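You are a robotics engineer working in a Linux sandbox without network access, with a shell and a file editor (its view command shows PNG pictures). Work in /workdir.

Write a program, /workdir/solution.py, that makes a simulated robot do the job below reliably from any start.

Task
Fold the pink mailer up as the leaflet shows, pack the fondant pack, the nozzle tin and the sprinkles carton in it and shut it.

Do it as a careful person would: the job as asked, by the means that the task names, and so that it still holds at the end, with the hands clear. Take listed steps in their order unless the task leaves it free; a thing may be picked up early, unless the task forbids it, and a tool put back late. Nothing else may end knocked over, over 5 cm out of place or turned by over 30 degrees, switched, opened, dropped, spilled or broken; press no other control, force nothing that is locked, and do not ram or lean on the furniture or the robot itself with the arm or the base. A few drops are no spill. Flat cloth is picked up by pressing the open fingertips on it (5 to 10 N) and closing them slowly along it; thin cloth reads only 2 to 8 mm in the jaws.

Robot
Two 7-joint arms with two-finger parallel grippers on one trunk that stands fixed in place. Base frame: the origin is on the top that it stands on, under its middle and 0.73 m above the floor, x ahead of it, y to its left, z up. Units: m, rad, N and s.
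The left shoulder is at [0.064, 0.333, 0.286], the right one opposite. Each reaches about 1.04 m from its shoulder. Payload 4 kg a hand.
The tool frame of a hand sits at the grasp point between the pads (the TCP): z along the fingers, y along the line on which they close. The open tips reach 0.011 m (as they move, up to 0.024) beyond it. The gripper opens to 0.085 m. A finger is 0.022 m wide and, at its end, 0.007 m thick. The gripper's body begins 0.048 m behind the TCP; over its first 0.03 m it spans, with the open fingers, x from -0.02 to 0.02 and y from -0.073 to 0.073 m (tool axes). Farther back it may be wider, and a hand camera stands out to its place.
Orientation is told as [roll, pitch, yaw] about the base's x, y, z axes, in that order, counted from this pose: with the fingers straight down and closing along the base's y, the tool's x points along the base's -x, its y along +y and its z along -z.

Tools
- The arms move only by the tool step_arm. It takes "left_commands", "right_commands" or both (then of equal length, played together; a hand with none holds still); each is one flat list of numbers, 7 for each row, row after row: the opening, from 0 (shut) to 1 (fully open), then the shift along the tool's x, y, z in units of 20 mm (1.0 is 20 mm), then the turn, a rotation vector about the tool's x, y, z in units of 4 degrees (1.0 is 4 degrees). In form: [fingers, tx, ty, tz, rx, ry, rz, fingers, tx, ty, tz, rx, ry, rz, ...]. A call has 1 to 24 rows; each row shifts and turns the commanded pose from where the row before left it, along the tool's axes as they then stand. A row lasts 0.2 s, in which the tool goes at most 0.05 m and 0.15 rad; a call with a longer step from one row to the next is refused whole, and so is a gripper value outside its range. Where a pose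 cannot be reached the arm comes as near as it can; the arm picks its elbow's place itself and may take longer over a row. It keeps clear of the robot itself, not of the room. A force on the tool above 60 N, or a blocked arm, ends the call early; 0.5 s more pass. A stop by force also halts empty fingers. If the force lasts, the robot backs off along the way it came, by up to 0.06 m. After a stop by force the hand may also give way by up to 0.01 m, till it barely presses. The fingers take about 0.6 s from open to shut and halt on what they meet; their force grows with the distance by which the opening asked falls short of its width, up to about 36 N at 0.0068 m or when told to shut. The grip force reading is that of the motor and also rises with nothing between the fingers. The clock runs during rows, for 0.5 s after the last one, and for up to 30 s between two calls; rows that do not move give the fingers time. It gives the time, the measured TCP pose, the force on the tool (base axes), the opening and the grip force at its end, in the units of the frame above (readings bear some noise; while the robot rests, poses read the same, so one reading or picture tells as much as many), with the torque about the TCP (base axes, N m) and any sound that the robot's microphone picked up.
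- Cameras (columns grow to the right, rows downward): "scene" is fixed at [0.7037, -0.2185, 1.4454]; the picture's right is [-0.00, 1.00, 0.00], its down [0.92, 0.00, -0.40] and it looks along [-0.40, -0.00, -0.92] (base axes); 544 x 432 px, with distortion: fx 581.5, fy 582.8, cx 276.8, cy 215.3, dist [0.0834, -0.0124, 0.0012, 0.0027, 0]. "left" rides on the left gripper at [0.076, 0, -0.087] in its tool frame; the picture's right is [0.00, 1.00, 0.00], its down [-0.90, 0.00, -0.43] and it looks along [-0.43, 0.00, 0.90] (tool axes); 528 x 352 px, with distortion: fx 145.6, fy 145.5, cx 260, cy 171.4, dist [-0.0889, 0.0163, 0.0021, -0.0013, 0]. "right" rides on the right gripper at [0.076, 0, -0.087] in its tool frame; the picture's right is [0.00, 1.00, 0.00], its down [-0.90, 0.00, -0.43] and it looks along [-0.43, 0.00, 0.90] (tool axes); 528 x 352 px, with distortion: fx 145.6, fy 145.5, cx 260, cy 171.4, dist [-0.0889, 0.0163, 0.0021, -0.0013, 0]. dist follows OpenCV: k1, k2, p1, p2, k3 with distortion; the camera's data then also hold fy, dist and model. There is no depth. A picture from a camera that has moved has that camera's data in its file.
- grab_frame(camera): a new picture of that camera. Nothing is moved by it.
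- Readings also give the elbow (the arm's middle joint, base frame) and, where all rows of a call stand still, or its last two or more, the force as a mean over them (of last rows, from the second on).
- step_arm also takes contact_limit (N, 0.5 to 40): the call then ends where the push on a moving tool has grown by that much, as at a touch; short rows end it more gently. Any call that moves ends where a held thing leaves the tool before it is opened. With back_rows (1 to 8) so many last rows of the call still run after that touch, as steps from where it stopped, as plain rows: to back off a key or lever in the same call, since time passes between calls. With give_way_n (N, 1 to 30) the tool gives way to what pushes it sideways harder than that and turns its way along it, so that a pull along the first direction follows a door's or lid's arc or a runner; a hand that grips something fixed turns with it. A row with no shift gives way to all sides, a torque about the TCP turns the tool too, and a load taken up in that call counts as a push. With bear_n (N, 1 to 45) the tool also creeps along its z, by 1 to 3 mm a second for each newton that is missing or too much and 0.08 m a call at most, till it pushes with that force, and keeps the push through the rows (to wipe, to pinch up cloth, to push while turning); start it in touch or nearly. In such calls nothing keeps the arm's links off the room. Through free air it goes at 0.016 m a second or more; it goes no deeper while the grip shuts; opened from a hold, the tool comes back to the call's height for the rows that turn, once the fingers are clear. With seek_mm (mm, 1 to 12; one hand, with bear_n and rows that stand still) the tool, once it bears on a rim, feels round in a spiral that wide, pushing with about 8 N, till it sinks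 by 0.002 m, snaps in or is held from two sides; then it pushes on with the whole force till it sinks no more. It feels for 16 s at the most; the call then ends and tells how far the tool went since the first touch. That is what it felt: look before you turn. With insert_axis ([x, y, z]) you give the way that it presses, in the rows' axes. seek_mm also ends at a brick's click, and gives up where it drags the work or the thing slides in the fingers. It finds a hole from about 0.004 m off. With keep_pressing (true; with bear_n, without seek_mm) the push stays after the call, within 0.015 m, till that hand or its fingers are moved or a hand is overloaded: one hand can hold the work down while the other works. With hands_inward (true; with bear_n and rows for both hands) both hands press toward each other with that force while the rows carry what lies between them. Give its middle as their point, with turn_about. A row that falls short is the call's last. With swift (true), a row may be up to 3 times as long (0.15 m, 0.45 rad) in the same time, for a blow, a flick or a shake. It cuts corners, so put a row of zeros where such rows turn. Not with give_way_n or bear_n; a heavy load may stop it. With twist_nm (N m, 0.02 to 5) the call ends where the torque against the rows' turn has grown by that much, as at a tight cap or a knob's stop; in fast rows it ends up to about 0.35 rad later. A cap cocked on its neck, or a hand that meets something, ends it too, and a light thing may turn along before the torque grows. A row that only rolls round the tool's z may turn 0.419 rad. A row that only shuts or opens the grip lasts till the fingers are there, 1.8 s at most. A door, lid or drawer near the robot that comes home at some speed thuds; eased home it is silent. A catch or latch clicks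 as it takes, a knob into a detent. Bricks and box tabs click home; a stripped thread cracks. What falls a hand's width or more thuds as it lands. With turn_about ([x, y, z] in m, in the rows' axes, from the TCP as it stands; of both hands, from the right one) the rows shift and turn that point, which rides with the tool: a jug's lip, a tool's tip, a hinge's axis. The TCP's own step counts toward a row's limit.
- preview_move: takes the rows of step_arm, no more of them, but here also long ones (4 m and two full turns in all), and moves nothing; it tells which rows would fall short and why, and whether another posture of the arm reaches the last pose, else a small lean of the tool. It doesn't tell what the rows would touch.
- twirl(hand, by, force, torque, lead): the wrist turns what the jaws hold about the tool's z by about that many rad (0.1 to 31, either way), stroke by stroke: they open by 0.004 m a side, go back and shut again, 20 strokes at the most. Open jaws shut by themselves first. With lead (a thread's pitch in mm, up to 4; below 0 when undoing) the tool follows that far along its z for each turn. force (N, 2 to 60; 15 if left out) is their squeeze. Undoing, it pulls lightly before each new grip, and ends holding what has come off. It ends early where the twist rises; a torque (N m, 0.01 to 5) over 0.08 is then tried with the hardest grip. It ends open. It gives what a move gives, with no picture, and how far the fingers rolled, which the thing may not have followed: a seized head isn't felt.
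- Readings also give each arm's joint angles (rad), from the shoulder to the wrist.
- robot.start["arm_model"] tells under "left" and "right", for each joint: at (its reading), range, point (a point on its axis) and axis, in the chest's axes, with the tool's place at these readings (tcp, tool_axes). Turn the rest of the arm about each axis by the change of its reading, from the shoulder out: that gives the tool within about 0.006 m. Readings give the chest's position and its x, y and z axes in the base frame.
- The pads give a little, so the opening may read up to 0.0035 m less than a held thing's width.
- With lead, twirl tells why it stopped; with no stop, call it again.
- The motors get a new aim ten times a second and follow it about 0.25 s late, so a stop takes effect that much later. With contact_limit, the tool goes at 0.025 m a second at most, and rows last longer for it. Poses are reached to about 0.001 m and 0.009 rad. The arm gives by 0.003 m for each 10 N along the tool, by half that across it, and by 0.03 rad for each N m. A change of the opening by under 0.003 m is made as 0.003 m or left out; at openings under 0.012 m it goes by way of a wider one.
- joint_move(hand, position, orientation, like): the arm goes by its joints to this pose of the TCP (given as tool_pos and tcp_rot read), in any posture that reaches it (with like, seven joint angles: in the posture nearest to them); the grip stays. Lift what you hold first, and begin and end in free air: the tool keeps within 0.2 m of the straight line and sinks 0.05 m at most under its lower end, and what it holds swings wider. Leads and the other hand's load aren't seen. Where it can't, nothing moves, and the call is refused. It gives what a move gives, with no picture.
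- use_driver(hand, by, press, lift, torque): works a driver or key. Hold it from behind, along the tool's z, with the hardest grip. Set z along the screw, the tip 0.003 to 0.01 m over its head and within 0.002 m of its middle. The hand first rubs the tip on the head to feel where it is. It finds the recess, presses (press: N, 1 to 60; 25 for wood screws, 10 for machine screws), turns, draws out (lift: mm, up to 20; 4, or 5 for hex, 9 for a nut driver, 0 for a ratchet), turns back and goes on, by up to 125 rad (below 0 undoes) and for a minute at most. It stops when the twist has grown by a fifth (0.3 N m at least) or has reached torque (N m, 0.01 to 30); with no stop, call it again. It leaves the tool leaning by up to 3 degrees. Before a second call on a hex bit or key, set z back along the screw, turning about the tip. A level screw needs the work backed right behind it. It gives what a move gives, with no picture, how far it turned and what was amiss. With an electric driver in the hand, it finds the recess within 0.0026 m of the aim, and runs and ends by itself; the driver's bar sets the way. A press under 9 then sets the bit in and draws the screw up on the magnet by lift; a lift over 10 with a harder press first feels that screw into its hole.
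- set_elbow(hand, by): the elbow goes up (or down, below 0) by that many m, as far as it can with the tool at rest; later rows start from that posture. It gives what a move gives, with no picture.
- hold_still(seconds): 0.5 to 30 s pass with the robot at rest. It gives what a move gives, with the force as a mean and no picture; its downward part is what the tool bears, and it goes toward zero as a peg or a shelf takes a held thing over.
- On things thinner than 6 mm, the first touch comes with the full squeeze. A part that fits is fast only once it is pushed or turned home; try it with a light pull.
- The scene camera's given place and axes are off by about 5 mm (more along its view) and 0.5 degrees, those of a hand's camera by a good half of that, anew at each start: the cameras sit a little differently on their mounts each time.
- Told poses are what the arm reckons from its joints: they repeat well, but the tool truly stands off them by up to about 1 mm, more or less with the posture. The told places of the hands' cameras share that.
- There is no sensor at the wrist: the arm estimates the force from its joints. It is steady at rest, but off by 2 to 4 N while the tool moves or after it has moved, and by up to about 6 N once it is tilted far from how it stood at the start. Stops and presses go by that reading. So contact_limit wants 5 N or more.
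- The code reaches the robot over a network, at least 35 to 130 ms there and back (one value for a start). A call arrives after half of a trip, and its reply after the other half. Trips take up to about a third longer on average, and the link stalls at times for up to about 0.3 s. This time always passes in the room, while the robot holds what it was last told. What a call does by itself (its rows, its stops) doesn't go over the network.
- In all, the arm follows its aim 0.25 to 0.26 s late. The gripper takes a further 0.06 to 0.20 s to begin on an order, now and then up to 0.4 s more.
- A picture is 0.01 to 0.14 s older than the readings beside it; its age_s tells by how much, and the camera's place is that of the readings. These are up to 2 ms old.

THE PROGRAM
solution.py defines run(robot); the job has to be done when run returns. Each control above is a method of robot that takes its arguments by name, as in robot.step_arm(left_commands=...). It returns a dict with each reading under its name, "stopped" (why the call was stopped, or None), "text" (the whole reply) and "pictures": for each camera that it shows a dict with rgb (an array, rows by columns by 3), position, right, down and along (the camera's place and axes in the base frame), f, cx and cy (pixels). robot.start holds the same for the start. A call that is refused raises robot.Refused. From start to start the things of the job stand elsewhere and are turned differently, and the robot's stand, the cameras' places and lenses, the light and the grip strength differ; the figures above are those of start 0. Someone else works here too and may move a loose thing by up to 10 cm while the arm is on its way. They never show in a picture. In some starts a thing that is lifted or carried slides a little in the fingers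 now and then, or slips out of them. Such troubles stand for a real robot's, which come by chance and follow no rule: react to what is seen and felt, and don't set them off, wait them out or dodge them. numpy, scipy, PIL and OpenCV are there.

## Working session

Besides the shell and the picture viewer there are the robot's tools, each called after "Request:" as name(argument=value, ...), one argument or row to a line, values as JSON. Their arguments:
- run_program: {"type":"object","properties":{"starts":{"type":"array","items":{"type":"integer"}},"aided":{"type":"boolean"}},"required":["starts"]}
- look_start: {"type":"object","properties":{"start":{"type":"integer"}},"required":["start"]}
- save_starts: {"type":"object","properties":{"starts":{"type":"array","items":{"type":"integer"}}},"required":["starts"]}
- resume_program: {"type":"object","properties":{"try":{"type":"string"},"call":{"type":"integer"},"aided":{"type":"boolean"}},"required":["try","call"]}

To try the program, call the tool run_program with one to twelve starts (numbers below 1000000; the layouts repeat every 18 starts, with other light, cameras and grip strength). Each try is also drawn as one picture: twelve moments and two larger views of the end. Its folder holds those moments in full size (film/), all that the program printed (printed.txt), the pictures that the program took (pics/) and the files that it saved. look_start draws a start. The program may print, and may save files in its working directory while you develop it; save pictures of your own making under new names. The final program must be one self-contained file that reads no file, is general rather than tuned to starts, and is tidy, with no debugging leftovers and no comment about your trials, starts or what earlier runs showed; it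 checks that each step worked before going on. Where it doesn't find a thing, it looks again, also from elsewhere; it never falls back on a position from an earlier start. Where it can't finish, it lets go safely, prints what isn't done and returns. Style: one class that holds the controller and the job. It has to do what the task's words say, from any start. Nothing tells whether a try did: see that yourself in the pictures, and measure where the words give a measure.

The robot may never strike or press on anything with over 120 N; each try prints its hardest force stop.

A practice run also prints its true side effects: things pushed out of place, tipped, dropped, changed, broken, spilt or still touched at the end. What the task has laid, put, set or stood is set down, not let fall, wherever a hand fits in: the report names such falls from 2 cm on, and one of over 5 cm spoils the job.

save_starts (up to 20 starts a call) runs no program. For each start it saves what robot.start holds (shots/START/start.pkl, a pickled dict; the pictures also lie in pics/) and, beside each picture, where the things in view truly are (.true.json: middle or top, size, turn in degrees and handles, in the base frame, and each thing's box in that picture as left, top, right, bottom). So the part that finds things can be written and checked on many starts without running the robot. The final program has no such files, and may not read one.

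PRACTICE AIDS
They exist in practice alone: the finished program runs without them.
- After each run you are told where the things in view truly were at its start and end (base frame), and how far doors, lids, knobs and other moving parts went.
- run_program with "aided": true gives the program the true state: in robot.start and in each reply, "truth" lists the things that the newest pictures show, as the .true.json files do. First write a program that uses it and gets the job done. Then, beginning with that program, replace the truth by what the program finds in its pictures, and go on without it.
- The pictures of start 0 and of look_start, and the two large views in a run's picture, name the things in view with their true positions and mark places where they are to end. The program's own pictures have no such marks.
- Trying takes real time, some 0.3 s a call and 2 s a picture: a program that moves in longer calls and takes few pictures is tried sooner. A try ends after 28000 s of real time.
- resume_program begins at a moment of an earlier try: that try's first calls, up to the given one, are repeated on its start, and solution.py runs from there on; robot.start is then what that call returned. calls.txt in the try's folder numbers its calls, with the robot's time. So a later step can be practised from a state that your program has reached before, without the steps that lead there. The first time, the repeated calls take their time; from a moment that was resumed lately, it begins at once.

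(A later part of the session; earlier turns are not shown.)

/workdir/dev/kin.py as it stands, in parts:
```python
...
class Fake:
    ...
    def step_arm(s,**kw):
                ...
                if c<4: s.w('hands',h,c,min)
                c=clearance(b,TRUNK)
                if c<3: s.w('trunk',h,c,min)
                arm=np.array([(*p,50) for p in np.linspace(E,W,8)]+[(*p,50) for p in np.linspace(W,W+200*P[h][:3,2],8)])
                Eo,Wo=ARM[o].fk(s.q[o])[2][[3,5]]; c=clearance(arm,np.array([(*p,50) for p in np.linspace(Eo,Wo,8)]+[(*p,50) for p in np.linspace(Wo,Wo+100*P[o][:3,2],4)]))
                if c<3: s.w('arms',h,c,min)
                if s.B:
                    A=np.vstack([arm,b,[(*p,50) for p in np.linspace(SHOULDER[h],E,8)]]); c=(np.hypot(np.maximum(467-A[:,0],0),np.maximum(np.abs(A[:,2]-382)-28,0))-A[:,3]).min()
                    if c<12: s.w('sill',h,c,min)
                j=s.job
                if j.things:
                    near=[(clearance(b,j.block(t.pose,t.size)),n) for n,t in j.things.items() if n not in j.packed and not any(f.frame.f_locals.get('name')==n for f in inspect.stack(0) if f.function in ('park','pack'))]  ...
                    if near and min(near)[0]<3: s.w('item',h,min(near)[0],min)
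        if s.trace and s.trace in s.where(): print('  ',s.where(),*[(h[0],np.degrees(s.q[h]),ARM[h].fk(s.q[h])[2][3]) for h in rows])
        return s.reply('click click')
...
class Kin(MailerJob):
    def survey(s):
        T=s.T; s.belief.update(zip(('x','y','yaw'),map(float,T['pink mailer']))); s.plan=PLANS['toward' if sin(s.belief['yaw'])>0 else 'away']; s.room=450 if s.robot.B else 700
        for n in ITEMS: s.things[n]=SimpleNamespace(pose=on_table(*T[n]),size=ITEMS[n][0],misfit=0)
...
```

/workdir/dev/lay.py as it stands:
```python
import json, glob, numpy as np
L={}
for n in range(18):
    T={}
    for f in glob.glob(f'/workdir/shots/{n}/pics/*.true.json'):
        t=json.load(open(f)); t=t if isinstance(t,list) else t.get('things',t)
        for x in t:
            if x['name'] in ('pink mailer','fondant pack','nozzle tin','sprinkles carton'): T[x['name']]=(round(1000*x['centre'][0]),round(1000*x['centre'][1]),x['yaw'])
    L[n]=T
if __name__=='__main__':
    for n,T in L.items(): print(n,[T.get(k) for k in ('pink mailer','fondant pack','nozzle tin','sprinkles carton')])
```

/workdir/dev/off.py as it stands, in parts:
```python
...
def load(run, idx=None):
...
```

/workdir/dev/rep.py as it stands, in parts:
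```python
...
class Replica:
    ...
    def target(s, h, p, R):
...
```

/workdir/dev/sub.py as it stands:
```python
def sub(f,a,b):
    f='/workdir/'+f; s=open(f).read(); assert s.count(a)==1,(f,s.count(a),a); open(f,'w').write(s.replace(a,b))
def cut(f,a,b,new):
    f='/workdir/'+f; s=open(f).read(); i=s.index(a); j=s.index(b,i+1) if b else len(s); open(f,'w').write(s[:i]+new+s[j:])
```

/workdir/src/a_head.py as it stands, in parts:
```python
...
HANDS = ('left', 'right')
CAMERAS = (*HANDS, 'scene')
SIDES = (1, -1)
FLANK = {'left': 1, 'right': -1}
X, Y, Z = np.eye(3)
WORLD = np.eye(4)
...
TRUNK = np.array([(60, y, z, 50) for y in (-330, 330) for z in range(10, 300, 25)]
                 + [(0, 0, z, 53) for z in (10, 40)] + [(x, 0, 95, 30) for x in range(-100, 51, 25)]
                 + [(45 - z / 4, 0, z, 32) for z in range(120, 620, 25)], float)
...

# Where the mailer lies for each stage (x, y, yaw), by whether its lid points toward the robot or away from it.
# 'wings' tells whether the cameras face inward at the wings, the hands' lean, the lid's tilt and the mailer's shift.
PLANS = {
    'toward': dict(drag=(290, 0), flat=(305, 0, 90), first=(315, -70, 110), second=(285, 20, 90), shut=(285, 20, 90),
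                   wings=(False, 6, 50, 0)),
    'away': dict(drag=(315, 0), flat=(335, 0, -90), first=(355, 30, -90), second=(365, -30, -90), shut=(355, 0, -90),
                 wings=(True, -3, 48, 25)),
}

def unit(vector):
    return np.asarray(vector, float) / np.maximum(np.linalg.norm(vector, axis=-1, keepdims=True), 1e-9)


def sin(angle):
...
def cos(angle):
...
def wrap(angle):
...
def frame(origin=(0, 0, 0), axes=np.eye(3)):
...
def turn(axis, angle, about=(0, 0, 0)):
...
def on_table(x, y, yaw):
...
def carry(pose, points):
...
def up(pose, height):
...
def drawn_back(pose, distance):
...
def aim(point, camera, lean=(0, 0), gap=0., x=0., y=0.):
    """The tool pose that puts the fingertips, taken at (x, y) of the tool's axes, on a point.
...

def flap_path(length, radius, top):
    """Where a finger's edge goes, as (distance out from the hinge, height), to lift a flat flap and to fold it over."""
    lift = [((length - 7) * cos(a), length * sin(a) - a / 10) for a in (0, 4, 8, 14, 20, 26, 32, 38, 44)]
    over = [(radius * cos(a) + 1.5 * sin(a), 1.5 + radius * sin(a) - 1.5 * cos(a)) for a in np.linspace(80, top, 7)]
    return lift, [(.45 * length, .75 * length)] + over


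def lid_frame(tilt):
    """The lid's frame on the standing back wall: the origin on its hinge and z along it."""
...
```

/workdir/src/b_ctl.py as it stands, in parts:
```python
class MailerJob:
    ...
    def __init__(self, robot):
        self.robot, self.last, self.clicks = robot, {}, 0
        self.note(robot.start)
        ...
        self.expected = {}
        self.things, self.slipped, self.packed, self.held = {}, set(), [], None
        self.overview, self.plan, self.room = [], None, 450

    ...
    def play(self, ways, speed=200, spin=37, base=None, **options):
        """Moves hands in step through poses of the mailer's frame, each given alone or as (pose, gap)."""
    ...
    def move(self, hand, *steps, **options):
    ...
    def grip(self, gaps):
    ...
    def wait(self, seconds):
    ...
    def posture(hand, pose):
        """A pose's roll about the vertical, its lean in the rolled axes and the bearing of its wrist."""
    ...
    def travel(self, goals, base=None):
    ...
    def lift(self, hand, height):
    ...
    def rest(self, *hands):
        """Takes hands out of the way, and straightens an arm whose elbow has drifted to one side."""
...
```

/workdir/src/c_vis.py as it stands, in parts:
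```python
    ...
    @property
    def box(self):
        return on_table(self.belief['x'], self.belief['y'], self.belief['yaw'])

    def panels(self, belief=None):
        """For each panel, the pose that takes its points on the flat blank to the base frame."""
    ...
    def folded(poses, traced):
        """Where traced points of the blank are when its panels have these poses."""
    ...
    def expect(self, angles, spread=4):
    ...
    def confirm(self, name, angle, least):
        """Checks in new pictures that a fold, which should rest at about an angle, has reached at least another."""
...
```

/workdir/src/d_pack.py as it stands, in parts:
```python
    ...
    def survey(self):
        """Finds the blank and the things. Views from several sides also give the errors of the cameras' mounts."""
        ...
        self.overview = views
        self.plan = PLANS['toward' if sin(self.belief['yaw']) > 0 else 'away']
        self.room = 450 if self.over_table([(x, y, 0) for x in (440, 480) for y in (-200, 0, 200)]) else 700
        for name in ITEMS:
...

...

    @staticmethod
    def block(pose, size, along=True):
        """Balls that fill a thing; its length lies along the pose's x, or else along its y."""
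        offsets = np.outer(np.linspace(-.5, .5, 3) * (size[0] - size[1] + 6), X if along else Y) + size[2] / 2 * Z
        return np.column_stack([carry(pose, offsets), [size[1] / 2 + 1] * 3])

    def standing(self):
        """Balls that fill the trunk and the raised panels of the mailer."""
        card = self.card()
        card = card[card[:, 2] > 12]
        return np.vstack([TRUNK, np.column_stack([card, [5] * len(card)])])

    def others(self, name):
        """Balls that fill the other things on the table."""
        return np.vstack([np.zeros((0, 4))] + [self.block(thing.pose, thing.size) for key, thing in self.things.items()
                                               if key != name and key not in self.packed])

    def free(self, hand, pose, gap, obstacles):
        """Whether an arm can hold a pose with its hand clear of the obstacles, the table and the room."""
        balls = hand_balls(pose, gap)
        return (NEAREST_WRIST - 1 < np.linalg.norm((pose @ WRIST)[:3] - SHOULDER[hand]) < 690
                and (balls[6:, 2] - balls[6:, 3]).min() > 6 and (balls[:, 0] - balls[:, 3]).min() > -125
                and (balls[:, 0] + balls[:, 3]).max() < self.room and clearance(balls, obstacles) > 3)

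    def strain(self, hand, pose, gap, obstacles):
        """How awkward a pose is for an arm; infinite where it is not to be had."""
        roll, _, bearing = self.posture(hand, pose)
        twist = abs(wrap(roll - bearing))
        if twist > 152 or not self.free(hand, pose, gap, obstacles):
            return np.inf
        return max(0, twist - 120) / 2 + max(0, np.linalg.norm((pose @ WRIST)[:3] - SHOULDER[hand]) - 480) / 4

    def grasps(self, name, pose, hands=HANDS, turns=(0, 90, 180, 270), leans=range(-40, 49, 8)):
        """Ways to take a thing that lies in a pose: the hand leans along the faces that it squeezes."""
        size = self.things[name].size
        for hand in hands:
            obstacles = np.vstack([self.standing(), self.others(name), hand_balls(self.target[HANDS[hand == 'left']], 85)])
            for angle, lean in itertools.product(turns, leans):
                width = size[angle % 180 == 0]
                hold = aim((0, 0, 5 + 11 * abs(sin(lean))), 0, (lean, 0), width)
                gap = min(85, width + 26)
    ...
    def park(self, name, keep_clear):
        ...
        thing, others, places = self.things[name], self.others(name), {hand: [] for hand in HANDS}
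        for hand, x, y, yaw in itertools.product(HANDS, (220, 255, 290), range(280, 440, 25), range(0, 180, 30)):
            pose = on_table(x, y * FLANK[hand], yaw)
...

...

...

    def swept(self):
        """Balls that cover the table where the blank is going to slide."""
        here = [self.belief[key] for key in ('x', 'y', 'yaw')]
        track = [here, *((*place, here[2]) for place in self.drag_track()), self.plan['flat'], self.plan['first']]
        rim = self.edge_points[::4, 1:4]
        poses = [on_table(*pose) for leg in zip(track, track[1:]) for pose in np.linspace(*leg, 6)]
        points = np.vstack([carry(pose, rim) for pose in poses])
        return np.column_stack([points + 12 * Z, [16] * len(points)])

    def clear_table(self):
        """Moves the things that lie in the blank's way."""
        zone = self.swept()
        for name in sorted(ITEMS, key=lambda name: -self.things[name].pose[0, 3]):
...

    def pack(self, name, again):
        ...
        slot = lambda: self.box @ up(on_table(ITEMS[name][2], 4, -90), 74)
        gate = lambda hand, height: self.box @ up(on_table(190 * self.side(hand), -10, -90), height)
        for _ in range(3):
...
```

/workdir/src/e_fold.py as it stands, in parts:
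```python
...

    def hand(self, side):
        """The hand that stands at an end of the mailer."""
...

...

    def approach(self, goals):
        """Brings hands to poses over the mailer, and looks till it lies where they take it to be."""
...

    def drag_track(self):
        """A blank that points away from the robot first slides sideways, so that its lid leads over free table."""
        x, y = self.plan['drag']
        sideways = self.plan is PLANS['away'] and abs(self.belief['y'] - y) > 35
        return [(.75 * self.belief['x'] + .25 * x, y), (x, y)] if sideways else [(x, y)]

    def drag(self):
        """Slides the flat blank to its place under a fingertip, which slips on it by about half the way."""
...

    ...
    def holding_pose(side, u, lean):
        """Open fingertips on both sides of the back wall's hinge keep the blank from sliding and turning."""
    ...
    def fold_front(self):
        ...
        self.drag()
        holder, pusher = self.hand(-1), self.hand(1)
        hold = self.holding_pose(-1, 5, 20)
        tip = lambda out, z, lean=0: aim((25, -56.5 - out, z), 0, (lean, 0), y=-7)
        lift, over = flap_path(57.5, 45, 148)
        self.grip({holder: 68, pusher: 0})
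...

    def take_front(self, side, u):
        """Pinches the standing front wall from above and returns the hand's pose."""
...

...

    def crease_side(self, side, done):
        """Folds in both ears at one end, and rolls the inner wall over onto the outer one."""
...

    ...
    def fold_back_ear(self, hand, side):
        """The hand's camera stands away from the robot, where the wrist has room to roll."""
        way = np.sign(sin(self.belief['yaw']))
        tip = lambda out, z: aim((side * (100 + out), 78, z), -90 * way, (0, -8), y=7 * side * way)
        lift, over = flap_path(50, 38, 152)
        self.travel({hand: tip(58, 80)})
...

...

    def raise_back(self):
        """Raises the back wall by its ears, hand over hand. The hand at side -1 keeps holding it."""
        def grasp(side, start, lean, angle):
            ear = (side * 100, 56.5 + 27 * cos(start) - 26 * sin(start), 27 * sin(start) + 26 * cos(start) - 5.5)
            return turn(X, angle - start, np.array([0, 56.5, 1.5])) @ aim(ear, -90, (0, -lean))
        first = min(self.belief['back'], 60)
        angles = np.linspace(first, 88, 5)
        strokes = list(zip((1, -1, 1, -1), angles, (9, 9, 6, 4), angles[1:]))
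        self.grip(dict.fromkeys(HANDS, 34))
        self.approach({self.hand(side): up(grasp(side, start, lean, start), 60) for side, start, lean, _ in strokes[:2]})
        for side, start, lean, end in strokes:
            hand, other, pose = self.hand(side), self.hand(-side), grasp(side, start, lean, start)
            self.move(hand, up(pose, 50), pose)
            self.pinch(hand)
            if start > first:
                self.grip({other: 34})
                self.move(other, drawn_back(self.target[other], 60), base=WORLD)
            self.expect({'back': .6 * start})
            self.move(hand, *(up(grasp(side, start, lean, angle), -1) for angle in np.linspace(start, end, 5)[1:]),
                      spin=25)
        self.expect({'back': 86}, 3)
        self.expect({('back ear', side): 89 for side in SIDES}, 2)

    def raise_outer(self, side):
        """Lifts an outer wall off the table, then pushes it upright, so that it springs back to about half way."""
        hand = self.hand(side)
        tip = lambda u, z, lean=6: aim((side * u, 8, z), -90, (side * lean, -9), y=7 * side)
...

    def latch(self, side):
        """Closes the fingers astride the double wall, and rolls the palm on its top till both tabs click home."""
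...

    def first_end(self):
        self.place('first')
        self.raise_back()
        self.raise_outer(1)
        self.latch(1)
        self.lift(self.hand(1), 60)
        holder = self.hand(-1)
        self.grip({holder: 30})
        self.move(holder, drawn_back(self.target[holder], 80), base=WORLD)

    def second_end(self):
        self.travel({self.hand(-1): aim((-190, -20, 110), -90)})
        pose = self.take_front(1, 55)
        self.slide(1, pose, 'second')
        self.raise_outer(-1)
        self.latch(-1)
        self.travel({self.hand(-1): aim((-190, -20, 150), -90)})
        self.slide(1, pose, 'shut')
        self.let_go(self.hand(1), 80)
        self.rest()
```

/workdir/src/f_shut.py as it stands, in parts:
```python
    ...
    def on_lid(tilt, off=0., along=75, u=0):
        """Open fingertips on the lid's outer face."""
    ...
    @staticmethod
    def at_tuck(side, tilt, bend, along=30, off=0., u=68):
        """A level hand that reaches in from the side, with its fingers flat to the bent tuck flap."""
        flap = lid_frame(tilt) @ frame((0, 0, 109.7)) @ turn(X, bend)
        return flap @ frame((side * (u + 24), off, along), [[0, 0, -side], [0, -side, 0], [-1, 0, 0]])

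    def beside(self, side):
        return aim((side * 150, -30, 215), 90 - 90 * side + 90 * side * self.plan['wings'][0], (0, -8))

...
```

View /workdir/v/m.png

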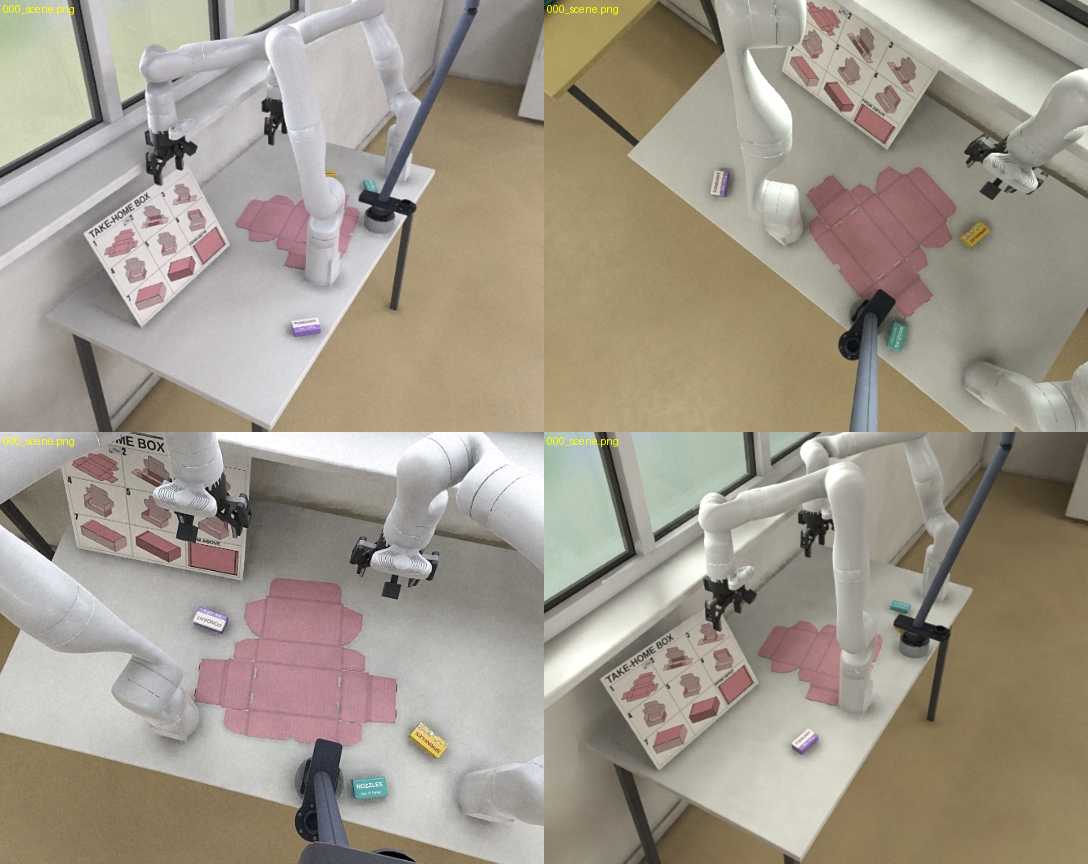

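```bash
cd /workdir/dev; python3 - <<'E'
from sub import *
cut('src/a_head.py',"# Where the mailer lies for each stage","def unit(",'''# Where the mailer lies for each stage (x, y, yaw). Its lid points toward the robot and rises beside the post,
# and the leaning wrists stay within 0.42 m of the trunk.
PLACES = {'flat': (300, 0, 90), 'first end': (300, -80, 140), 'second end': (250, 110, 60), 'packing': (245, 0, 90),
          'shutting': (160, -75, 90)}


''')
sub('src/a_head.py',"def flap_path(","""def glide(start, goal, count):
    \"\"\"Places (x, y, yaw) from one to another; a half turn goes clockwise.\"\"\"
    swing = wrap(goal[2] - start[2] + 60) - 60
    return np.linspace(start, (*goal[:2], start[2] + swing), count + 1)[1:]


def flap_path(""")
sub('src/b_ctl.py',"self.overview, self.plan, self.room = [], None, 450","self.overview, self.room = [], 450")
sub('src/c_vis.py',"""    def box(self):
        return on_table(self.belief['x'], self.belief['y'], self.belief['yaw'])
""","""    def site(self):
        return np.array([self.belief[key] for key in SITE])

    @property
    def box(self):
        return on_table(*self.site)
""")
sub('src/a_head.py',"SIDES = (1, -1)\n","SIDES = (1, -1)\nSITE = ('x', 'y', 'yaw')\n")
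sub('src/d_pack.py',"        self.plan = PLANS['toward' if sin(self.belief['yaw']) > 0 else 'away']\n","")
cut('src/d_pack.py',"    def swept(self):","    def clear_table",'''    def swept(self):
        """Balls that cover the table where the mailer is going to slide, first flat and then with its lid raised."""
        sites = [self.site, *((*place, self.site[2]) for place in self.drag_track()), *PLACES.values()]
        rim, points = self.edge_points[::4, 1:4], []
        for start, goal in zip(sites, sites[1:]):
            if goal is PLACES['second end']:
                rim = rim[(np.abs(rim[:, :2]) < (120, 70)).all(axis=1)]
            points += [carry(on_table(*site), rim) for site in (start, *glide(start, goal, 12))]
        points = np.unique(np.rint(np.vstack(points) / 8), axis=0) * 8
        return np.column_stack([points + 12 * Z, [18] * len(points)])

''')
sub('src/d_pack.py',"(220, 255, 290), range(280, 440, 25)","(220, 255, 290, 335), range(280, 440, 25)")
cut('src/e_fold.py',"    def hand(self, side):","    def approach",'''    @staticmethod
    def hand(side):
        """The hand that stands at an end of the mailer while its lid points toward the robot."""
        return HANDS[side < 0]

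''')
cut('src/e_fold.py',"    def drag_track(self):","    def drag(self)",'''    def drag_track(self):
        """A blank that points away from the robot first slides sideways, so that its lid leads over free table."""
        (x, y, yaw), goal = self.site, PLACES['flat'][:2]
        return [(.75 * x + .25 * goal[0], goal[1]), goal] if sin(yaw) < 0 and abs(y - goal[1]) > 35 else [goal]

''')
sub('src/e_fold.py',"""        holder, pusher = self.hand(-1), self.hand(1)
        hold = self.holding_pose(-1, 5, 20)
        tip = lambda out, z, lean=0: aim((25, -56.5 - out, z), 0, (lean, 0), y=-7)
""","""        facing = 1 if sin(self.belief['yaw']) > 0 else -1
        side = -facing if cos(self.belief['yaw']) > 0 else facing
        holder, pusher = self.hand(-side * facing), self.hand(side * facing)
        hold = self.holding_pose(-side, 5, 20)
        tip = lambda out, z, lean=0: aim((side * 25, -56.5 - out, z), 90 - 90 * side, (side * lean, 0), y=-7 * side)
""")
cut('src/e_fold.py',"    def take_front(self, side, u):","    def crease_side",'''    def take_front(self, hand, pose):
        """Pinches the standing front wall from above."""
        self.grip({hand: 44})
        self.approach({hand: up(pose, 50)})
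        self.move(hand, pose)
        self.pinch(hand)

    def slide(self, hand, pose, stage):
        """Slides the mailer, held in a pose, to the place for a stage, and lets go of it."""
        self.move(hand, *(on_table(*site) @ pose for site in glide(self.site, PLACES[stage], 6)), base=WORLD, speed=90,
                  spin=25)
        self.belief.update(zip(SITE, PLACES[stage]))
        self.grip({hand: 36})
        self.lift(hand, 60)

    def place(self, stage):
        """Brings the mailer to the place for a stage, with the hand whose wrist has to roll least for it."""
        def twist(hand, pose):
            postures = [self.posture(hand, on_table(*site) @ pose) for site in glide(self.site, PLACES[stage], 6)]
            postures.append(self.posture(hand, self.box @ pose))
            return max(abs(wrap(roll - bearing)) for roll, _, bearing in postures)

        x, y, yaw = self.site - PLACES[stage]
        if np.hypot(x, y) > 14 or abs(wrap(yaw)) > 5:
            poses = [aim((0, -56.5, 31), camera) for camera in (0, 180)]
            hand, pose = min(itertools.product(HANDS, poses), key=lambda option: twist(*option))
            self.rest(HANDS[hand == 'left'])
            self.take_front(hand, pose)
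            self.slide(hand, pose, stage)
            self.rest(hand)

''')
sub('src/e_fold.py','''        """The hand's camera stands away from the robot, where the wrist has room to roll."""
        way = np.sign(sin(self.belief['yaw']))
        tip = lambda out, z: aim((side * (100 + out), 78, z), -90 * way, (0, -8), y=7 * side * way)''','''        tip = lambda out, z: aim((side * (100 + out), 78, z), -90, (0, -8), y=7 * side)''')
sub('src/e_fold.py','''        way = np.sign(sin(self.belief['yaw']))
        tip = lambda u, z: aim((side * u, 5, z), -90 * way, (-side * np.interp(u, (165, 200), (0, 6)), 0),
                               y=7 * side * way)''','''        tip = lambda u, z: aim((side * u, 5, z), -90, (-side * np.interp(u, (165, 200), (0, 6)), 0), y=7 * side)''')
cut('src/e_fold.py',"    def first_end(self):",None,'''    def first_end(self):
        self.place('first end')
        self.raise_back()
        self.raise_outer(1)
        self.latch(1)
        self.grip({'right': 30})
        self.move('right', drawn_back(self.target['right'], 80), base=WORLD)
        self.rest()

    def second_end(self):
        pose = aim((55, -56.5, 26), 0, (12, 0))
        self.place('second end')
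        self.take_front('left', pose)
        self.raise_outer(-1)
        self.latch(-1)
        self.rest('right')
        self.slide('left', pose, 'packing')
        self.rest()

''')
cut('src/f_shut.py',"    def beside(self, side):",None,'''    @staticmethod
    def beside(side):
        return aim((side * 150, -40, 200), 90 - 90 * side, (0, -8))

    def lower_lid(self):
        """Folds both wings in and tips the lid till they are between the walls, then sets its crease."""
        def wing(side, fold, tilt):
            return (lid_frame(tilt) @ turn(Z, -side * fold, np.array([side * 92., 0, 0]))
                    @ aim((side * 124, 0, 67), 90 - 90 * side, (-side * 3, 0)))

        def both(poses):
            return {self.hand(side): poses(side) for side in SIDES}

        def leave(side):
            hand, pose = self.hand(side), drawn_back(wing(side, 94, 40), 36)
            self.grip({hand: 40})
            self.move(hand, pose, frame((side * 55, 0, 0)) @ pose, self.beside(side))

        self.place('packing')
        self.grip(dict.fromkeys(HANDS, 36))
        self.approach(both(lambda side: drawn_back(wing(side, 0, 2), 55)))
        self.play(both(lambda side: [wing(side, 0, 2)]))
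        self.pinch(*HANDS)
        self.play(both(lambda side: [wing(side, fold, 2) for fold in np.linspace(0, 94, 9)[1:]]))
        stations = list(zip(glide(self.site, PLACES['shutting'], 6), np.linspace(2, 40, 7)[1:]))
        self.play(both(lambda side: [on_table(*site) @ wing(side, 94, tilt) for site, tilt in stations]), base=WORLD,
                  spin=18)
        self.belief.update(zip(SITE, PLACES['shutting']))
        self.expect({'back': 91.3}, 1)
        self.expect({'lid': 40, ('wing', 1): 87, ('wing', -1): 87})
        on = lambda tilt, off=0: self.on_lid(tilt, off, u=25)
        leave(1)
        self.grip({'left': 70})
        self.travel({'left': up(on(40, 10), 70)})
        self.move('left', on(40, 10))
        self.move('left', on(40), speed=50)
        leave(-1)
        self.move('left', on(50), on(62), on(70), on(78), speed=80)
        self.wait(3)
        self.move('left', on(68), on(58), on(50), speed=60)
        self.move('left', on(46, 15), up(on(46, 15), 40))
        self.confirm('lid', 55, 42)

    def tuck_in(self):
        """Creases the tuck flap, pushes it in behind the front wall and presses the lid down."""
        tilt = self.belief['lid']
        pinch = lambda bend, u=68: self.at_tuck(tilt, bend, u=u)
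        face = lambda lid, bend, off=0, u=68: self.at_tuck(lid, bend, 18, 8.5 + off, u)
        stop = lambda off, z: aim((-30, 56.5 + off + .268 * (59 - z), z), 90, (0, -15), 70, x=-11)
        self.grip({'left': 70, 'right': 50})
        self.travel({'right': self.beside(-1), 'left': stop(25, 165)})
        self.move('right', pinch(0, 145), spin=42)
        self.move('left', stop(25, 135), stop(14, 44))
        self.move('left', stop(0, 44), speed=60)
        self.move('right', pinch(0))
        self.pinch('right')
        self.move('right', *map(pinch, np.linspace(0, 90, 8)))
        self.wait(3)
        self.move('right', pinch(70), pinch(50))
        self.grip({'right': 40})
        self.move('right', pinch(50, 108), face(tilt, 48, 16, 108))
        self.grip({'right': 0})
        self.move('right', face(tilt, 48, 16))
        self.move('right', *(face(tilt, bend) for bend in (56, 68, 82, 98, 116)), speed=80)
        self.move('right', face(60, 116), face(66, 114), face(71, 108), face(72, 98), speed=60)
        self.move('right', face(70, 90, 6), face(70, 90, 6, 150))
        top = lambda angle, off=0: self.on_lid(angle, off, 85)
        self.move('left', stop(14, 44), stop(40, 125), top(62, 15))
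        self.move('left', top(70), top(80), top(91), speed=80)
        self.wait(4)
        self.move('left', top(84), speed=15)
        self.lift('left', 100)
        self.move('right', pinch(0, 190), self.beside(-1), spin=42)
        self.rest()
        self.expect({'tuck': 89}, 1)
        self.confirm('lid', 89, 82)

''')
sub('src/f_shut.py','''    def at_tuck(side, tilt, bend, along=30, off=0., u=68):
        """A level hand that reaches in from the side, with its fingers flat to the bent tuck flap."""
        flap = lid_frame(tilt) @ frame((0, 0, 109.7)) @ turn(X, bend)
        return flap @ frame((side * (u + 24), off, along), [[0, 0, -side], [0, -side, 0], [-1, 0, 0]])''','''    def at_tuck(tilt, bend, along=30, off=0., u=68):
        """A level hand that reaches in from the right, with its fingers flat to the bent tuck flap."""
        flap = lid_frame(tilt) @ frame((0, 0, 109.7)) @ turn(X, bend)
        return flap @ frame((-u - 24, off, along)) @ turn(Y, 90)''')
sub('src/d_pack.py',"190 * self.side(hand)","190 * FLANK[hand]")
sub('dev/kin.py',"s.plan=PLANS['toward' if sin(s.belief['yaw'])>0 else 'away']; ","")
E
(python3 kin.py 1 2 8 13 > /tmp/k1 2>&1 &  python3 kin.py 5 6 9 10 > /tmp/k2 2>&1; wait); cat /tmp/k1 /tmp/k2 | grep -v "fold_back_ear<crease_side hands\|is folded\|for pack"; grep -o '"name": "[^"]*"' ../shots/5/pics/*.true.json | cut -d: -f3 | sort -u | grep -v "pink mailer "
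```

```text
   pick spr at [215. 180.] left angle 180 lean 8 cost 0 for park
1 sim 523s calls 251 pics 82 cpu 16
      slide<place q3 left 72
      place<crease_side q3 left 71
      latch<first_end q7 left 175
      latch<first_end q3 left 72
      first_end q3 left 82
      lower_lid q3 left 93
      tuck_in q3 left 90
   pick noz at [321. 142.] left angle 0 lean 8 cost 0 for park
   pick spr at [111. 137.] left angle 180 lean -16 cost 20 for park
2 sim 523s calls 254 pics 81 cpu 17
      pick_up<park q7 left 175
      take_along<park q7 left 168
      latch<first_end q3 left 70
      first_end q3 left 79
      lower_lid q3 left 93
      tuck_in q3 left 90
   pick noz at [157. 322.] left angle 180 lean 48 cost 20 for park
   pick spr at [ 91. 226.] left angle 180 lean 32 cost 12 for park
8 sim 547s calls 263 pics 83 cpu 11
      latch<first_end q3 left 70
      first_end q3 left 79
      lower_lid q3 left 93
      tuck_in q3 left 90
   pick noz at [278. 151.] left angle 0 lean 8 cost 0 for park
   pick spr at [ 98. 193.] left angle 180 lean 32 cost 12 for park
13 sim 546s calls 268 pics 87 cpu 11
      latch<first_end q7 left 175
      latch<first_end q3 left 72
      first_end q3 left 82
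      lower_lid q3 left 93
      tuck_in q3 left 90
   pick spr at [ 282. -186.] right angle 0 lean 8 cost 0 for park
   pick noz at [ 107. -192.] left angle 180 lean -8 cost 35 for park
   pick spr at [ 335. -355.] right angle 180 lean 0 cost 16 for park
   pick spr at [ 335. -280.] right angle 90 lean -8 cost 38 for park
5 sim 615s calls 296 pics 89 cpu 20
      fold_front q7 right 172
      take_front<place q3 right 81
      pinch<take_front q3 right 75
      slide<place q3 right 74
      slide<place q7 right 171
      raise_back<first_end sill right -52
      latch<first_end sill left -48
      latch<first_end q3 left 70
      first_end sill right -52
      first_end q3 left 79
      first_end sill left -5
      latch<second_end sill right -11
      set_down<park q3 right 72
      park<pack q3 right 71
      lower_lid q3 left 85
      tuck_in q3 left 82
      tuck_in sill right -1
   pick spr at [ 142. -210.] right angle 0 lean 24 cost 8 for park
   pick noz at [  14. -106.] left angle 0 lean 8 cost 26 for park
6 sim 560s calls 270 pics 87 cpu 18
      park<make_way sill right -11
      take_front<place q3 right 77
      pinch<take_front q3 right 70
      raise_back<first_end sill right -52
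      latch<first_end q7 left 175
      latch<first_end sill left -49
      latch<first_end q3 left 72
      first_end sill right -52
      first_end q3 left 82
      first_end sill left -14
      latch<second_end sill right -11
      lower_lid q3 left 93
      tuck_in q3 left 90
      tuck_in sill right 5
   pick spr at [ 372. -106.] right angle 180 lean -16 cost 12 for park
   pick noz at [  9. -92.] left angle 90 lean 8 cost 55 for park
9 sim 580s calls 274 pics 91 cpu 16
      park<make_way q3 right 133
      park<make_way q7 right 175
      park<make_way SHORT right 35
      park<make_way q6 right 117
      fold_front sill right 11
      place<crease_side sill left 10
      raise_back<first_end sill right -52
      latch<first_end q7 left 175
      latch<first_end sill left -49
      latch<first_end q3 left 72
      first_end sill right -52
      first_end q3 left 82
      first_end sill left -14
      latch<second_end sill right -11
      lower_lid q3 left 96
      lower_lid sill left 11
      tuck_in q3 left 93
      tuck_in sill right 11
      tuck_in sill left 2
   pick noz at [ 130. -185.] right angle 180 lean 24 cost 8 for park
   pick spr at [ 70. -95.] left angle 180 lean 8 cost 25 for park
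10 sim 565s calls 271 pics 87 cpu 14
      take_front<place q3 right 79
      pinch<take_front q3 right 73
      slide<place q3 right 72
      slide<place q7 right 168
      raise_back<first_end sill right -52
      latch<first_end sill left -48
      latch<first_end q3 left 70
      first_end sill right -52
      first_end q3 left 79
      first_end sill left -5
      latch<second_end sill right -11
      lower_lid q3 left 80
      tuck_in q3 left 77
      tuck_in sill right 3
 "fondant pack"
 "leaflet"
 "nozzle tin"
 "pink mailer"
 "sprinkles carton"
```

```bash
cd /workdir/dev; python3 - <<'E'
from sub import *
cut('src/e_fold.py',"    def raise_back(self):","    def raise_outer",'''    def raise_back(self):
        """Raises the back wall by its ears, hand over hand. The right hand keeps holding it."""
        def grasp(side, start, lean, angle):
            ear = (side * 100, 56.5 + 27 * cos(start) - 26 * sin(start), 27 * sin(start) + 26 * cos(start) - 5.5)
            return turn(X, angle - start, np.array([0, 56.5, 1.5])) @ aim(ear, -90, (0, -lean))

        angles = np.linspace(min(self.belief['back'], 60), 88, 5)
        strokes = list(zip((1, -1, 1, -1), angles, (3, -2, 0, 0), angles[1:]))
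        self.grip(dict.fromkeys(HANDS, 34))
        self.approach({self.hand(side): up(grasp(side, start, lean, start), 60) for side, start, lean, _ in strokes[:2]})
        for count, (side, start, lean, end) in enumerate(strokes):
            hand, other, pose = self.hand(side), self.hand(-side), grasp(side, start, lean, start)
            self.move(hand, up(pose, 50), pose)
            self.pinch(hand)
            if count == 3:
                self.slide('first end', *HANDS)
            if count:
                self.grip({other: 34})
                self.move(other, drawn_back(self.target[other], 60), base=WORLD)
            self.expect({'back': .6 * start})
            self.move(hand, *(up(grasp(side, start, lean, angle), -1) for angle in np.linspace(start, end, 5)[1:]),
                      spin=25)
        self.expect({'back': 86}, 3)
        self.expect({('back ear', side): 89 for side in SIDES}, 2)

''')
cut('src/e_fold.py',"    def slide(self, hand, pose, stage):","    def place",'''    def slide(self, stage, *hands):
        """Slides the mailer, which these hands hold, to the place for a stage."""
        moves = [on_table(*site) @ np.linalg.inv(self.box) for site in glide(self.site, PLACES[stage], 6)]
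        self.play({hand: [move @ self.target[hand] for move in moves] for hand in hands}, 90, 25, WORLD)
        self.belief.update(zip(SITE, PLACES[stage]))

    def let_go(self, hand):
        self.grip({hand: 36})
        self.move(hand, drawn_back(self.target[hand], 60), base=WORLD)
        self.rest()

''')
sub('src/e_fold.py',"""            self.slide(hand, pose, stage)
            self.rest(hand)""","""            self.slide(stage, hand)
            self.let_go(hand)""")
cut('src/e_fold.py',"    def first_end(self):",None,'''    def first_end(self):
        self.place('raising')
        self.raise_back()
        self.raise_outer(1)
        self.latch(1)
        self.let_go('right')

    def second_end(self):
        self.place('second end')
        self.take_front('left', aim((55, -56.5, 26), 0, (12, 0)))
        self.raise_outer(-1)
        self.latch(-1)
        self.rest('right')
        self.slide('packing', 'left')
        self.let_go('left')

''')
cut('src/a_head.py',"PLACES = {","\n\n\ndef unit","""PLACES = {'flat': (300, 0, 90), 'raising': (312, -62, 116), 'first end': (235, -120, 120),
          'second end': (235, 120, 60), 'packing': (245, 0, 90), 'shutting': (160, -75, 90)}""")
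sub('src/d_pack.py',"if goal is PLACES['second end']:","if goal is PLACES['first end']:")
sub('src/d_pack.py',"< (120, 70)).all(axis=1)]","< (165, 70)).all(axis=1)]")
E
cat > k2.py <<'E'
from kin import *
def trial(first,second):
    PLACES['first end']=first; PLACES['second end']=second
    r=Fake(1); j=Kin(r); r.job=j; j.T=L[5]; j.survey(); j.things={}; j.belief.update(x=300,y=0,yaw=90,front=75); W=r.w; best={}
    j.first_end(); j.second_end(); print(first,second,{' '.join(k):round(float(v)) for k,v in r.warn.items()})
for f in ((235,-120,120),(225,-120,110),(240,-120,130),(220,-125,120),(210,-125,105)): trial(f,(f[0],-f[1],180-f[2]))
j=Kin(Fake(1)); pts=[]
for a in range(0,90,8): 
    j.belief.update(x=0,y=0,yaw=0,back=a); pts.append(j.folded(j.panels(),j.edge_points[::3]))
pts=np.vstack(pts); pts=pts[pts[:,1]>100]
for s in ((312,-62,116),(315,-70,110),(310,-70,118),(305,-70,120),(315,-60,120)): print(s,(cdist(carry(on_table(*s),pts),TRUNK[:,:3])-TRUNK[:,3]).min())
E
sed -i "s/if c<12: s.w('sill'/if c<25: s.w('sill'/" kin.py; python3 k2.py; grep -A8 '"leaflet"' ../shots/5/pics/000_scene.true.json | head -5;  python3 -c "
import json
for n in (5,6,9,10,0,8):
  t=json.load(open(f'/workdir/shots/{n}/pics/000_scene.true.json')); print(n,[x for x in t['things'] if x['name']=='leaflet'])"
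```

```text
(235, -120, 120) (235, 120, 60) {'take_front<place sill left': 11, 'let_go<place sill left': 11, 'raise_back<first_end sill right': -10, 'slide<raise_back near right': 235, 'slide<raise_back SHORT right': 7, 'slide<raise_back q3 right': 86, 'slide<raise_back jerk right': 69, 'raise_back<first_end near right': 243, 'raise_back<first_end q3 right': 85, 'latch<first_end sill left': -46, 'let_go<first_end q3 right': 87, 'let_go<first_end sill right': -10, 'let_go<first_end sill left': 1, 'take_front<place sill right': 21, 'latch<second_end sill right': 5}
(225, -120, 110) (225, 120, 70) {'take_front<place sill left': 11, 'let_go<place sill left': 11, 'raise_back<first_end sill right': -12, 'slide<raise_back near right': 235, 'slide<raise_back SHORT right': 28, 'slide<raise_back q3 right': 86, 'slide<raise_back jerk right': 55, 'raise_back<first_end near right': 235, 'raise_back<first_end SHORT right': 14, 'raise_back<first_end q3 right': 86, 'latch<first_end sill left': -37, 'let_go<first_end q3 right': 91, 'let_go<first_end sill right': -12, 'let_go<first_end sill left': -2, 'latch<second_end sill right': -5, 'second_end sill right': 17}
(240, -120, 130) (240, 120, 50) {'take_front<place sill left': 11, 'let_go<place sill left': 11, 'raise_back<first_end sill right': -7, 'latch<first_end sill left': -50, 'let_go<first_end sill right': 6, 'let_go<first_end sill left': 9, 'let_go<first_end q3 left': 73, 'take_front<place sill right': 20, 'latch<second_end sill right': -26}
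(220, -125, 120) (220, 125, 60) {'take_front<place sill left': 11, 'let_go<place sill left': 11, 'raise_back<first_end sill right': -11, 'slide<raise_back near right': 235, 'slide<raise_back jerk right': 38, 'slide<raise_back SHORT right': 20, 'slide<raise_back q3 right': 86, 'raise_back<first_end near right': 235, 'raise_back<first_end SHORT right': 6, 'raise_back<first_end q3 right': 86, 'latch<first_end sill left': -47, 'let_go<first_end q3 right': 88, 'let_go<first_end sill right': -11, 'let_go<first_end sill left': 3, 'take_front<place sill right': 23, 'latch<second_end sill right': 6}
(210, -125, 105) (210, 125, 75) {'take_front<place sill left': 11, 'let_go<place sill left': 11, 'raise_back<first_end sill right': -11, 'slide<raise_back near right': 235, 'slide<raise_back jerk right': 52, 'slide<raise_back SHORT right': 46, 'slide<raise_back q3 right': 86, 'raise_back<first_end near right': 235, 'raise_back<first_end SHORT right': 33, 'raise_back<first_end q3 right': 86, 'latch<first_end sill left': -31, 'let_go<first_end q3 right': 93, 'let_go<first_end sill right': -11, 'let_go<first_end sill left': -2, 'latch<second_end sill right': 2, 'second_end sill right': 17}
(312, -62, 116) 17.854324497880327
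(315, -70, 110) 23.457843317642684
(310, -70, 118) 21.52257845757427
(305, -70, 120) 22.08486633134156
(315, -60, 120) 23.188170067860796
{"time_s": 0.0, "things": [{"name": "pink mailer", "centre": [0.169, 0.113, 0.002], "size": [0.206, 0.113, 0.003], "yaw": -80.0, "tilt": 0, "foot_top_z": [0.0, 0.003], "box": [294, 213, 311, 245]}, {"name": "fondant pack", "centre": [0.0, 0.55, 0.012], "size": [0.075, 0.042, 0.024], "yaw": -140.0, "tilt": 0, "foot_top_z": [0.0, 0.024], "box": [291, 317, 321, 337]}, {"name": "pink mailer inside", "top": [0.173, 0.113, 0.003], "size": [0.162, 0.086], "yaw": -80.0}, {"name": "nozzle tin", "centre": [0.107, -0.192, 0.011], "size": [0.07, 0.04, 0.022], "yaw": 125.0, "tilt": 0, "foot_top_z": [0.0, 0.022], "box": [363, 180, 378, 193]}, {"name": "sprinkles carton", "centre": [0.282, -0.186, 0.013], "size": [0.072, 0.038, 0.025], "yaw": 33.0, "tilt": 0, "foot_top_z": [0.0, 0.025], "box": [325, 170, 337, 180]}, {"name": "pink mailer right lid wing", "centre": [0.357, 0.031, 0.002], "handles": [[0.372, 0.014, 0.002]], "moves": "turns", "axis": [-0.98, -0.18, 0.0], "pivot": [0.35, 0.052, 0.002], "now": 0.0, "shut_open": [90.0, 0.0], "box": [268, 194, 295, 206]}, {"name": "leaflet", "centre": [0.482, 0.548, 0.133], "size": [0.42, 0.193, 0.265], "yaw": -92.0, "tilt": 0, "foot_top_z": [0.0, 0.265], "box": [82, 162, 230, 329]}, {"name": "pink mailer right back ear", "centre": [0.274, 0.005, 0.002], "handles": [[0.273, -0.015, 0.002]], "moves": "turns", "axis": [-0.98, -0.18, 0.0], "pivot": [0.271, 0.03, 0.002], "now": 0.0, "shut_open": [90.0, 0.0], "box": [296, 199, 305, 206]}, {"name": "pink mailer lid", "centre": [0.336, 0.143, 0.002], "moves": "turns", "axis": [0.18, -0.98, 0.0], "pivot": [0.282, 0.133, 0.002], "now": -0.0, "shut_open": [90.0, 0.0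], "box": [247, 201, 295, 236]}, {"name": "pink mailer tuck flap", "centre": [0.415, 0.157, 0.002], "handles": [[0.432, 0.16, 0.002]], "moves": "turns", "axis": [0.18, -0.98, 0.0], "pivot": [0.389, 0.152, 0.002], "now": -0.0, "shut_open": [90.0, 0.0], "box": [236, 199, 265, 229]}, {"name": "pink mailer back wall", "centre": [0.253, 0.128, 0.002], "moves": "turns", "axis": [0.18, -0.98, 0.0], "pivot": [0.224, 0.123, 0.002], "now": -0.0, "shut_open": [90.0, 0.0], "box": [277, 205, 308, 241]}, {"name": "pink mailer right outer wall", "centre": [0.192, -0.018, 0.002], "moves": "turns", "axis": [-0.98, -0.18, 0.0], "pivot": [0.187, 0.011, 0.002], "now": -0.0, "shut_open": [90.0, 0.0]}, {"name": "pink mailer right wall top", "centre": [0.198, -0.05, 0.002], "moves": "turns", "axis": [-0.98, -0.18, 0.0], "pivot": [0.197, -0.046, 0.002], "now": 0.0, "shut_open": [90.0, 0.0]}, {"name": "pink mailer right inner wall", "centre": [0.204, -0.081, 0.002], "handles": [[0.207, -0.101, 0.002]], "moves": "turns", "axis": [-0.98, -0.18, 0.0], "pivot": [0.198, -0.053, 0.002], "now": 0.0, "shut_open": [90.0, 0.0], "box": [345, 194, 349, 203]}, {"name": "pink mailer left lid wing", "centre": [0.316, 0.254, 0.002], "handles": [[0.325, 0.276, 0.002]], "moves": "turns", "axis": [0.98, 0.18, 0.0], "pivot": [0.318, 0.233, 0.002], "now": 0.0, "shut_open": [90.0, 0.0], "box": [248, 230, 278, 242]}, {"name": "pink mailer left back ear", "centre": [0.23, 0.25, 0.002], "handles": [[0.222, 0.269, 0.002]], "moves": "turns", "axis": [0.98, 0.18, 0.0], "pivot": [0.236, 0.226, 0.002], "now": 0.0, "shut_open": [90.0, 0.0], "box": [276, 238, 293, 251]}]}
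5 [{'name': 'leaflet', 'centre': [0.482, 0.548, 0.133], 'size': [0.42, 0.193, 0.265], 'yaw': -92.0, 'tilt': 0, 'foot_top_z': [0.0, 0.265], 'box': [82, 162, 230, 329]}]
6 [{'name': 'leaflet', 'centre': [0.507, 0.492, 0.133], 'size': [0.42, 0.193, 0.265], 'yaw': -88.0, 'tilt': 0, 'foot_top_z': [0.0, 0.265], 'box': [60, 0, 260, 149]}]
9 [{'name': 'leaflet', 'centre': [0.535, 0.447, 0.133], 'size': [0.42, 0.193, 0.265], 'yaw': -91.0, 'tilt': 0, 'foot_top_z': [0.0, 0.265], 'box': [237, -8, 397, 150]}]
10 [{'name': 'leaflet', 'centre': [0.482, 0.603, 0.133], 'size': [0.42, 0.193, 0.265], 'yaw': -96.0, 'tilt': 0, 'foot_top_z': [0.0, 0.265], 'box': [54, 172, 214, 340]}]
0 []
8 []
```

```bash
cd /workdir/dev; cat > k2.py <<'E'
from kin import *
PLACES['first end']=(245,-95,125); PLACES['second end']=(235,120,60)
r=Fake(1); j=Kin(r); r.job=j; j.T=L[5]; j.survey(); j.things={}; j.belief.update(x=300,y=0,yaw=90,front=75); r.trace='_end'
j.first_end(); j.second_end(); print({' '.join(k):round(float(v)) for k,v in r.warn.items()})
E
python3 k2.py | sed 's/array//g; s/  */ /g' | uniq | cut -c1-200
```

```text
 raise_back<first_end ('l', ([ 4., 11., 2., 118., -1., 51., -91.]), ([139., 330., 699.])) ('r', ([ 1., 11., -1., 118., 0., 51., -92.]), ([ 140., -334., 699.]))
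 raise_back<first_end ('l', ([ 49., 27., -22., 118., 12., 37., -104.]), ([188., 191., 662.])) ('r', ([ 10., 17., -27., 135., 16., 29., -24.]), ([ 178., -316., 690.]))
 raise_back<first_end ('l', ([ 53., 35., -17., 121., 16., 26., -108.]), ([208., 143., 633.]))
 raise_back<first_end ('l', ([ 18., 46., -40., 118., 7., 31., -82.]), ([347., 245., 582.]))
 raise_back<first_end ('r', ([ 21., 27., -15., 139., 29., 15., -36.]), ([ 238., -269., 663.]))
 raise_back<first_end ('l', ([ 18., 46., -40., 118., 7., 31., -82.]), ([347., 245., 582.]))
 raise_back<first_end ('l', ([ 11., 40., -45., 114., 4., 42., -79.]), ([323., 284., 611.]))
 raise_back<first_end ('r', ([ 12., 40., -26., 115., 18., 50., -23.]), ([ 325., -280., 609.]))
 raise_back<first_end ('l', ([ 49., 34., -22., 121., 24., 30., -114.]), ([218., 160., 637.]))
 raise_back<first_end ('r', ([ 12., 40., -26., 115., 18., 50., -23.]), ([ 325., -280., 609.]))
 raise_back<first_end ('r', ([ 10., 35., -29., 108., 14., 61., -20.]), ([ 298., -294., 631.]))
 raise_back<first_end ('l', ([ 15., 46., -42., 117., 14., 33., -87.]), ([350., 259., 583.]))
 raise_back<first_end ('r', ([ 16., 30., -21., 132., 27., 22., -33.]), ([ 260., -279., 653.]))
 raise_back<first_end ('l', ([ 30., 42., -38., 123., 8., 20., -103.]), ([305., 197., 601.]))
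 raise_back<first_end ('l', ([ 21., 36., -46., 120., 5., 31., -100.]), ([288., 251., 631.]))
 raise_back<first_end ('r', ([ 13., 41., -27., 119., 22., 48., -22.]), ([ 329., -272., 604.]))
 raise_outer<first_end ('l', ([ 21., 36., -46., 120., 5., 31., -100.]), ([288., 251., 631.]))
 raise_outer<first_end ('l', ([ 35., 17., -38., 139., 9., 19., -114.]), ([160., 268., 690.]))
 raise_outer<first_end ('l', ([ 57., 31., -12., 145., 21., -3., -123.]), ([181., 152., 647.]))
 raise_outer<first_end ('l', ([ 56., 33., -12., 142., 22., -2., -123.]), ([192., 142., 639.]))
 raise_outer<first_end ('l', ([ 45., 27., -26., 136., 20., 12., -122.]), ([200., 199., 661.]))
 raise_outer<first_end ('l', ([ 39., 21., -34., 140., 17., 15., -121.]), ([178., 242., 680.]))
 raise_outer<first_end ('l', ([ 30., 38., -48., 132., -116., -22., 16.]), ([284., 211., 622.]))
 raise_outer<first_end ('l', ([ 16., 28., -67., 137., -132., -28., 26.]), ([249., 287., 660.]))
 latch<first_end ('l', ([ 16., 28., -67., 137., -132., -28., 26.]), ([249., 287., 660.]))
 latch<first_end ('l', ([ 41., 33., -34., 139., -70., -13., -30.]), ([236., 187., 641.]))
 latch<first_end ('l', ([ 37., 33., -38., 129., -113., -15., 16.]), ([247., 199., 640.]))
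 latch<first_end ('l', ([ 26., 46., -54., 119., -133., -37., 35.]), ([329., 205., 584.]))
 latch<first_end ('l', ([ -6., 83., -70., 113., -144., -43., 68.]), ([474., 381., 344.]))
 latch<first_end ('l', ([ -9., 78., -76., 118., -144., -39., 68.]), ([463., 406., 380.]))
 let_go<first_end ('r', ([ 13., 41., -27., 119., 22., 48., -22.]), ([ 329., -272., 604.]))
 let_go<first_end ('r', ([ 11., 36., -31., 113., 18., 60., -18.]), ([ 300., -288., 629.]))
 let_go<first_end ('l', ([ -53., 30., -77., 116., -146., -61., 50.]), ([176., 501., 653.])) ('r', ([ -2., 11., -5., 118., 1., 51., -93.]), ([ 140., -339., 699.]))
 take_front<second_end ('l', ([-10., 12., -13., 117., 3., 51., -95.]), ([140., 350., 699.]))
 take_front<second_end ('l', ([ 3., 25., -27., 127., -1., 30., -87.]), ([237., 326., 668.]))
 take_front<second_end ('l', ([ 7., 33., -23., 130., 2., 20., -88.]), ([286., 309., 640.]))
 raise_outer<second_end ('r', ([ -2., 11., -5., 118., 1., 51., -93.]), ([ 140., -339., 699.]))
 raise_outer<second_end ('r', ([ 40., 18., -32., 136., 4., 21., -103.]), ([ 159., -254., 688.]))
 raise_outer<second_end ('r', ([ 54., 32., -16., 141., 13., 1., -110.]), ([ 193., -153., 644.]))
 raise_outer<second_end ('r', ([ 54., 34., -15., 138., 13., 2., -109.]), ([ 202., -142., 635.]))
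 raise_outer<second_end ('r', ([ 48., 28., -23., 132., 11., 14., -108.]), ([ 197., -188., 658.]))
 raise_outer<second_end ('r', ([ 43., 22., -29., 137., 9., 17., -107.]), ([ 177., -230., 678.]))
 raise_outer<second_end ('r', ([ 48., 31., -22., 129., 15., 13., -110.]), ([ 208., -173., 647.]))
 raise_outer<second_end ('r', ([ 38., 19., -35., 134., 9., 21., -108.]), ([ 169., -255., 685.]))
 latch<second_end ('r', ([ 38., 19., -35., 134., 9., 21., -108.]), ([ 169., -255., 685.]))
 latch<second_end ('r', ([ 57., 30., -13., 136., 20., -1., -116.]), ([ 179., -160., 652.]))
 latch<second_end ('r', ([ 50., 31., -20., 126., 20., 10., -115.]), ([ 201., -170., 649.]))
 latch<second_end ('r', ([ 44., 37., -29., 116., 16., 30., -111.]), ([ 246., -158., 622.]))
 latch<second_end ('r', ([ 6., 70., -53., 108., 4., 41., -81.]), ([ 452., -296., 435.]))
 latch<second_end ('r', ([ 1., 65., -59., 113., 4., 38., -79.]), ([ 438., -332., 471.]))
 second_end ('r', ([ -34., 16., -43., 117., 13., 53., -106.]), ([ 146., -396., 693.]))
 slide<second_end ('l', ([ 31., 31., -12., 130., -14., 12., -118.]), ([249., 222., 646.]))
 let_go<second_end ('l', ([ 31., 31., -12., 130., -14., 12., -118.]), ([249., 222., 646.]))
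 let_go<second_end ('l', ([ 30., 21., -11., 128., -13., 24., -118.]), ([194., 260., 679.]))
 let_go<second_end ('l', ([ 3., 11., 2., 118., -0., 51., -91.]), ([139., 331., 699.]))
{'take_front<place sill left': 11, 'let_go<place sill left': 11, 'raise_back<first_end sill right': -7, 'raise_outer<first_end near left': 237, 'raise_outer<first_end SHORT left': 4, 'raise_outer<firs
```

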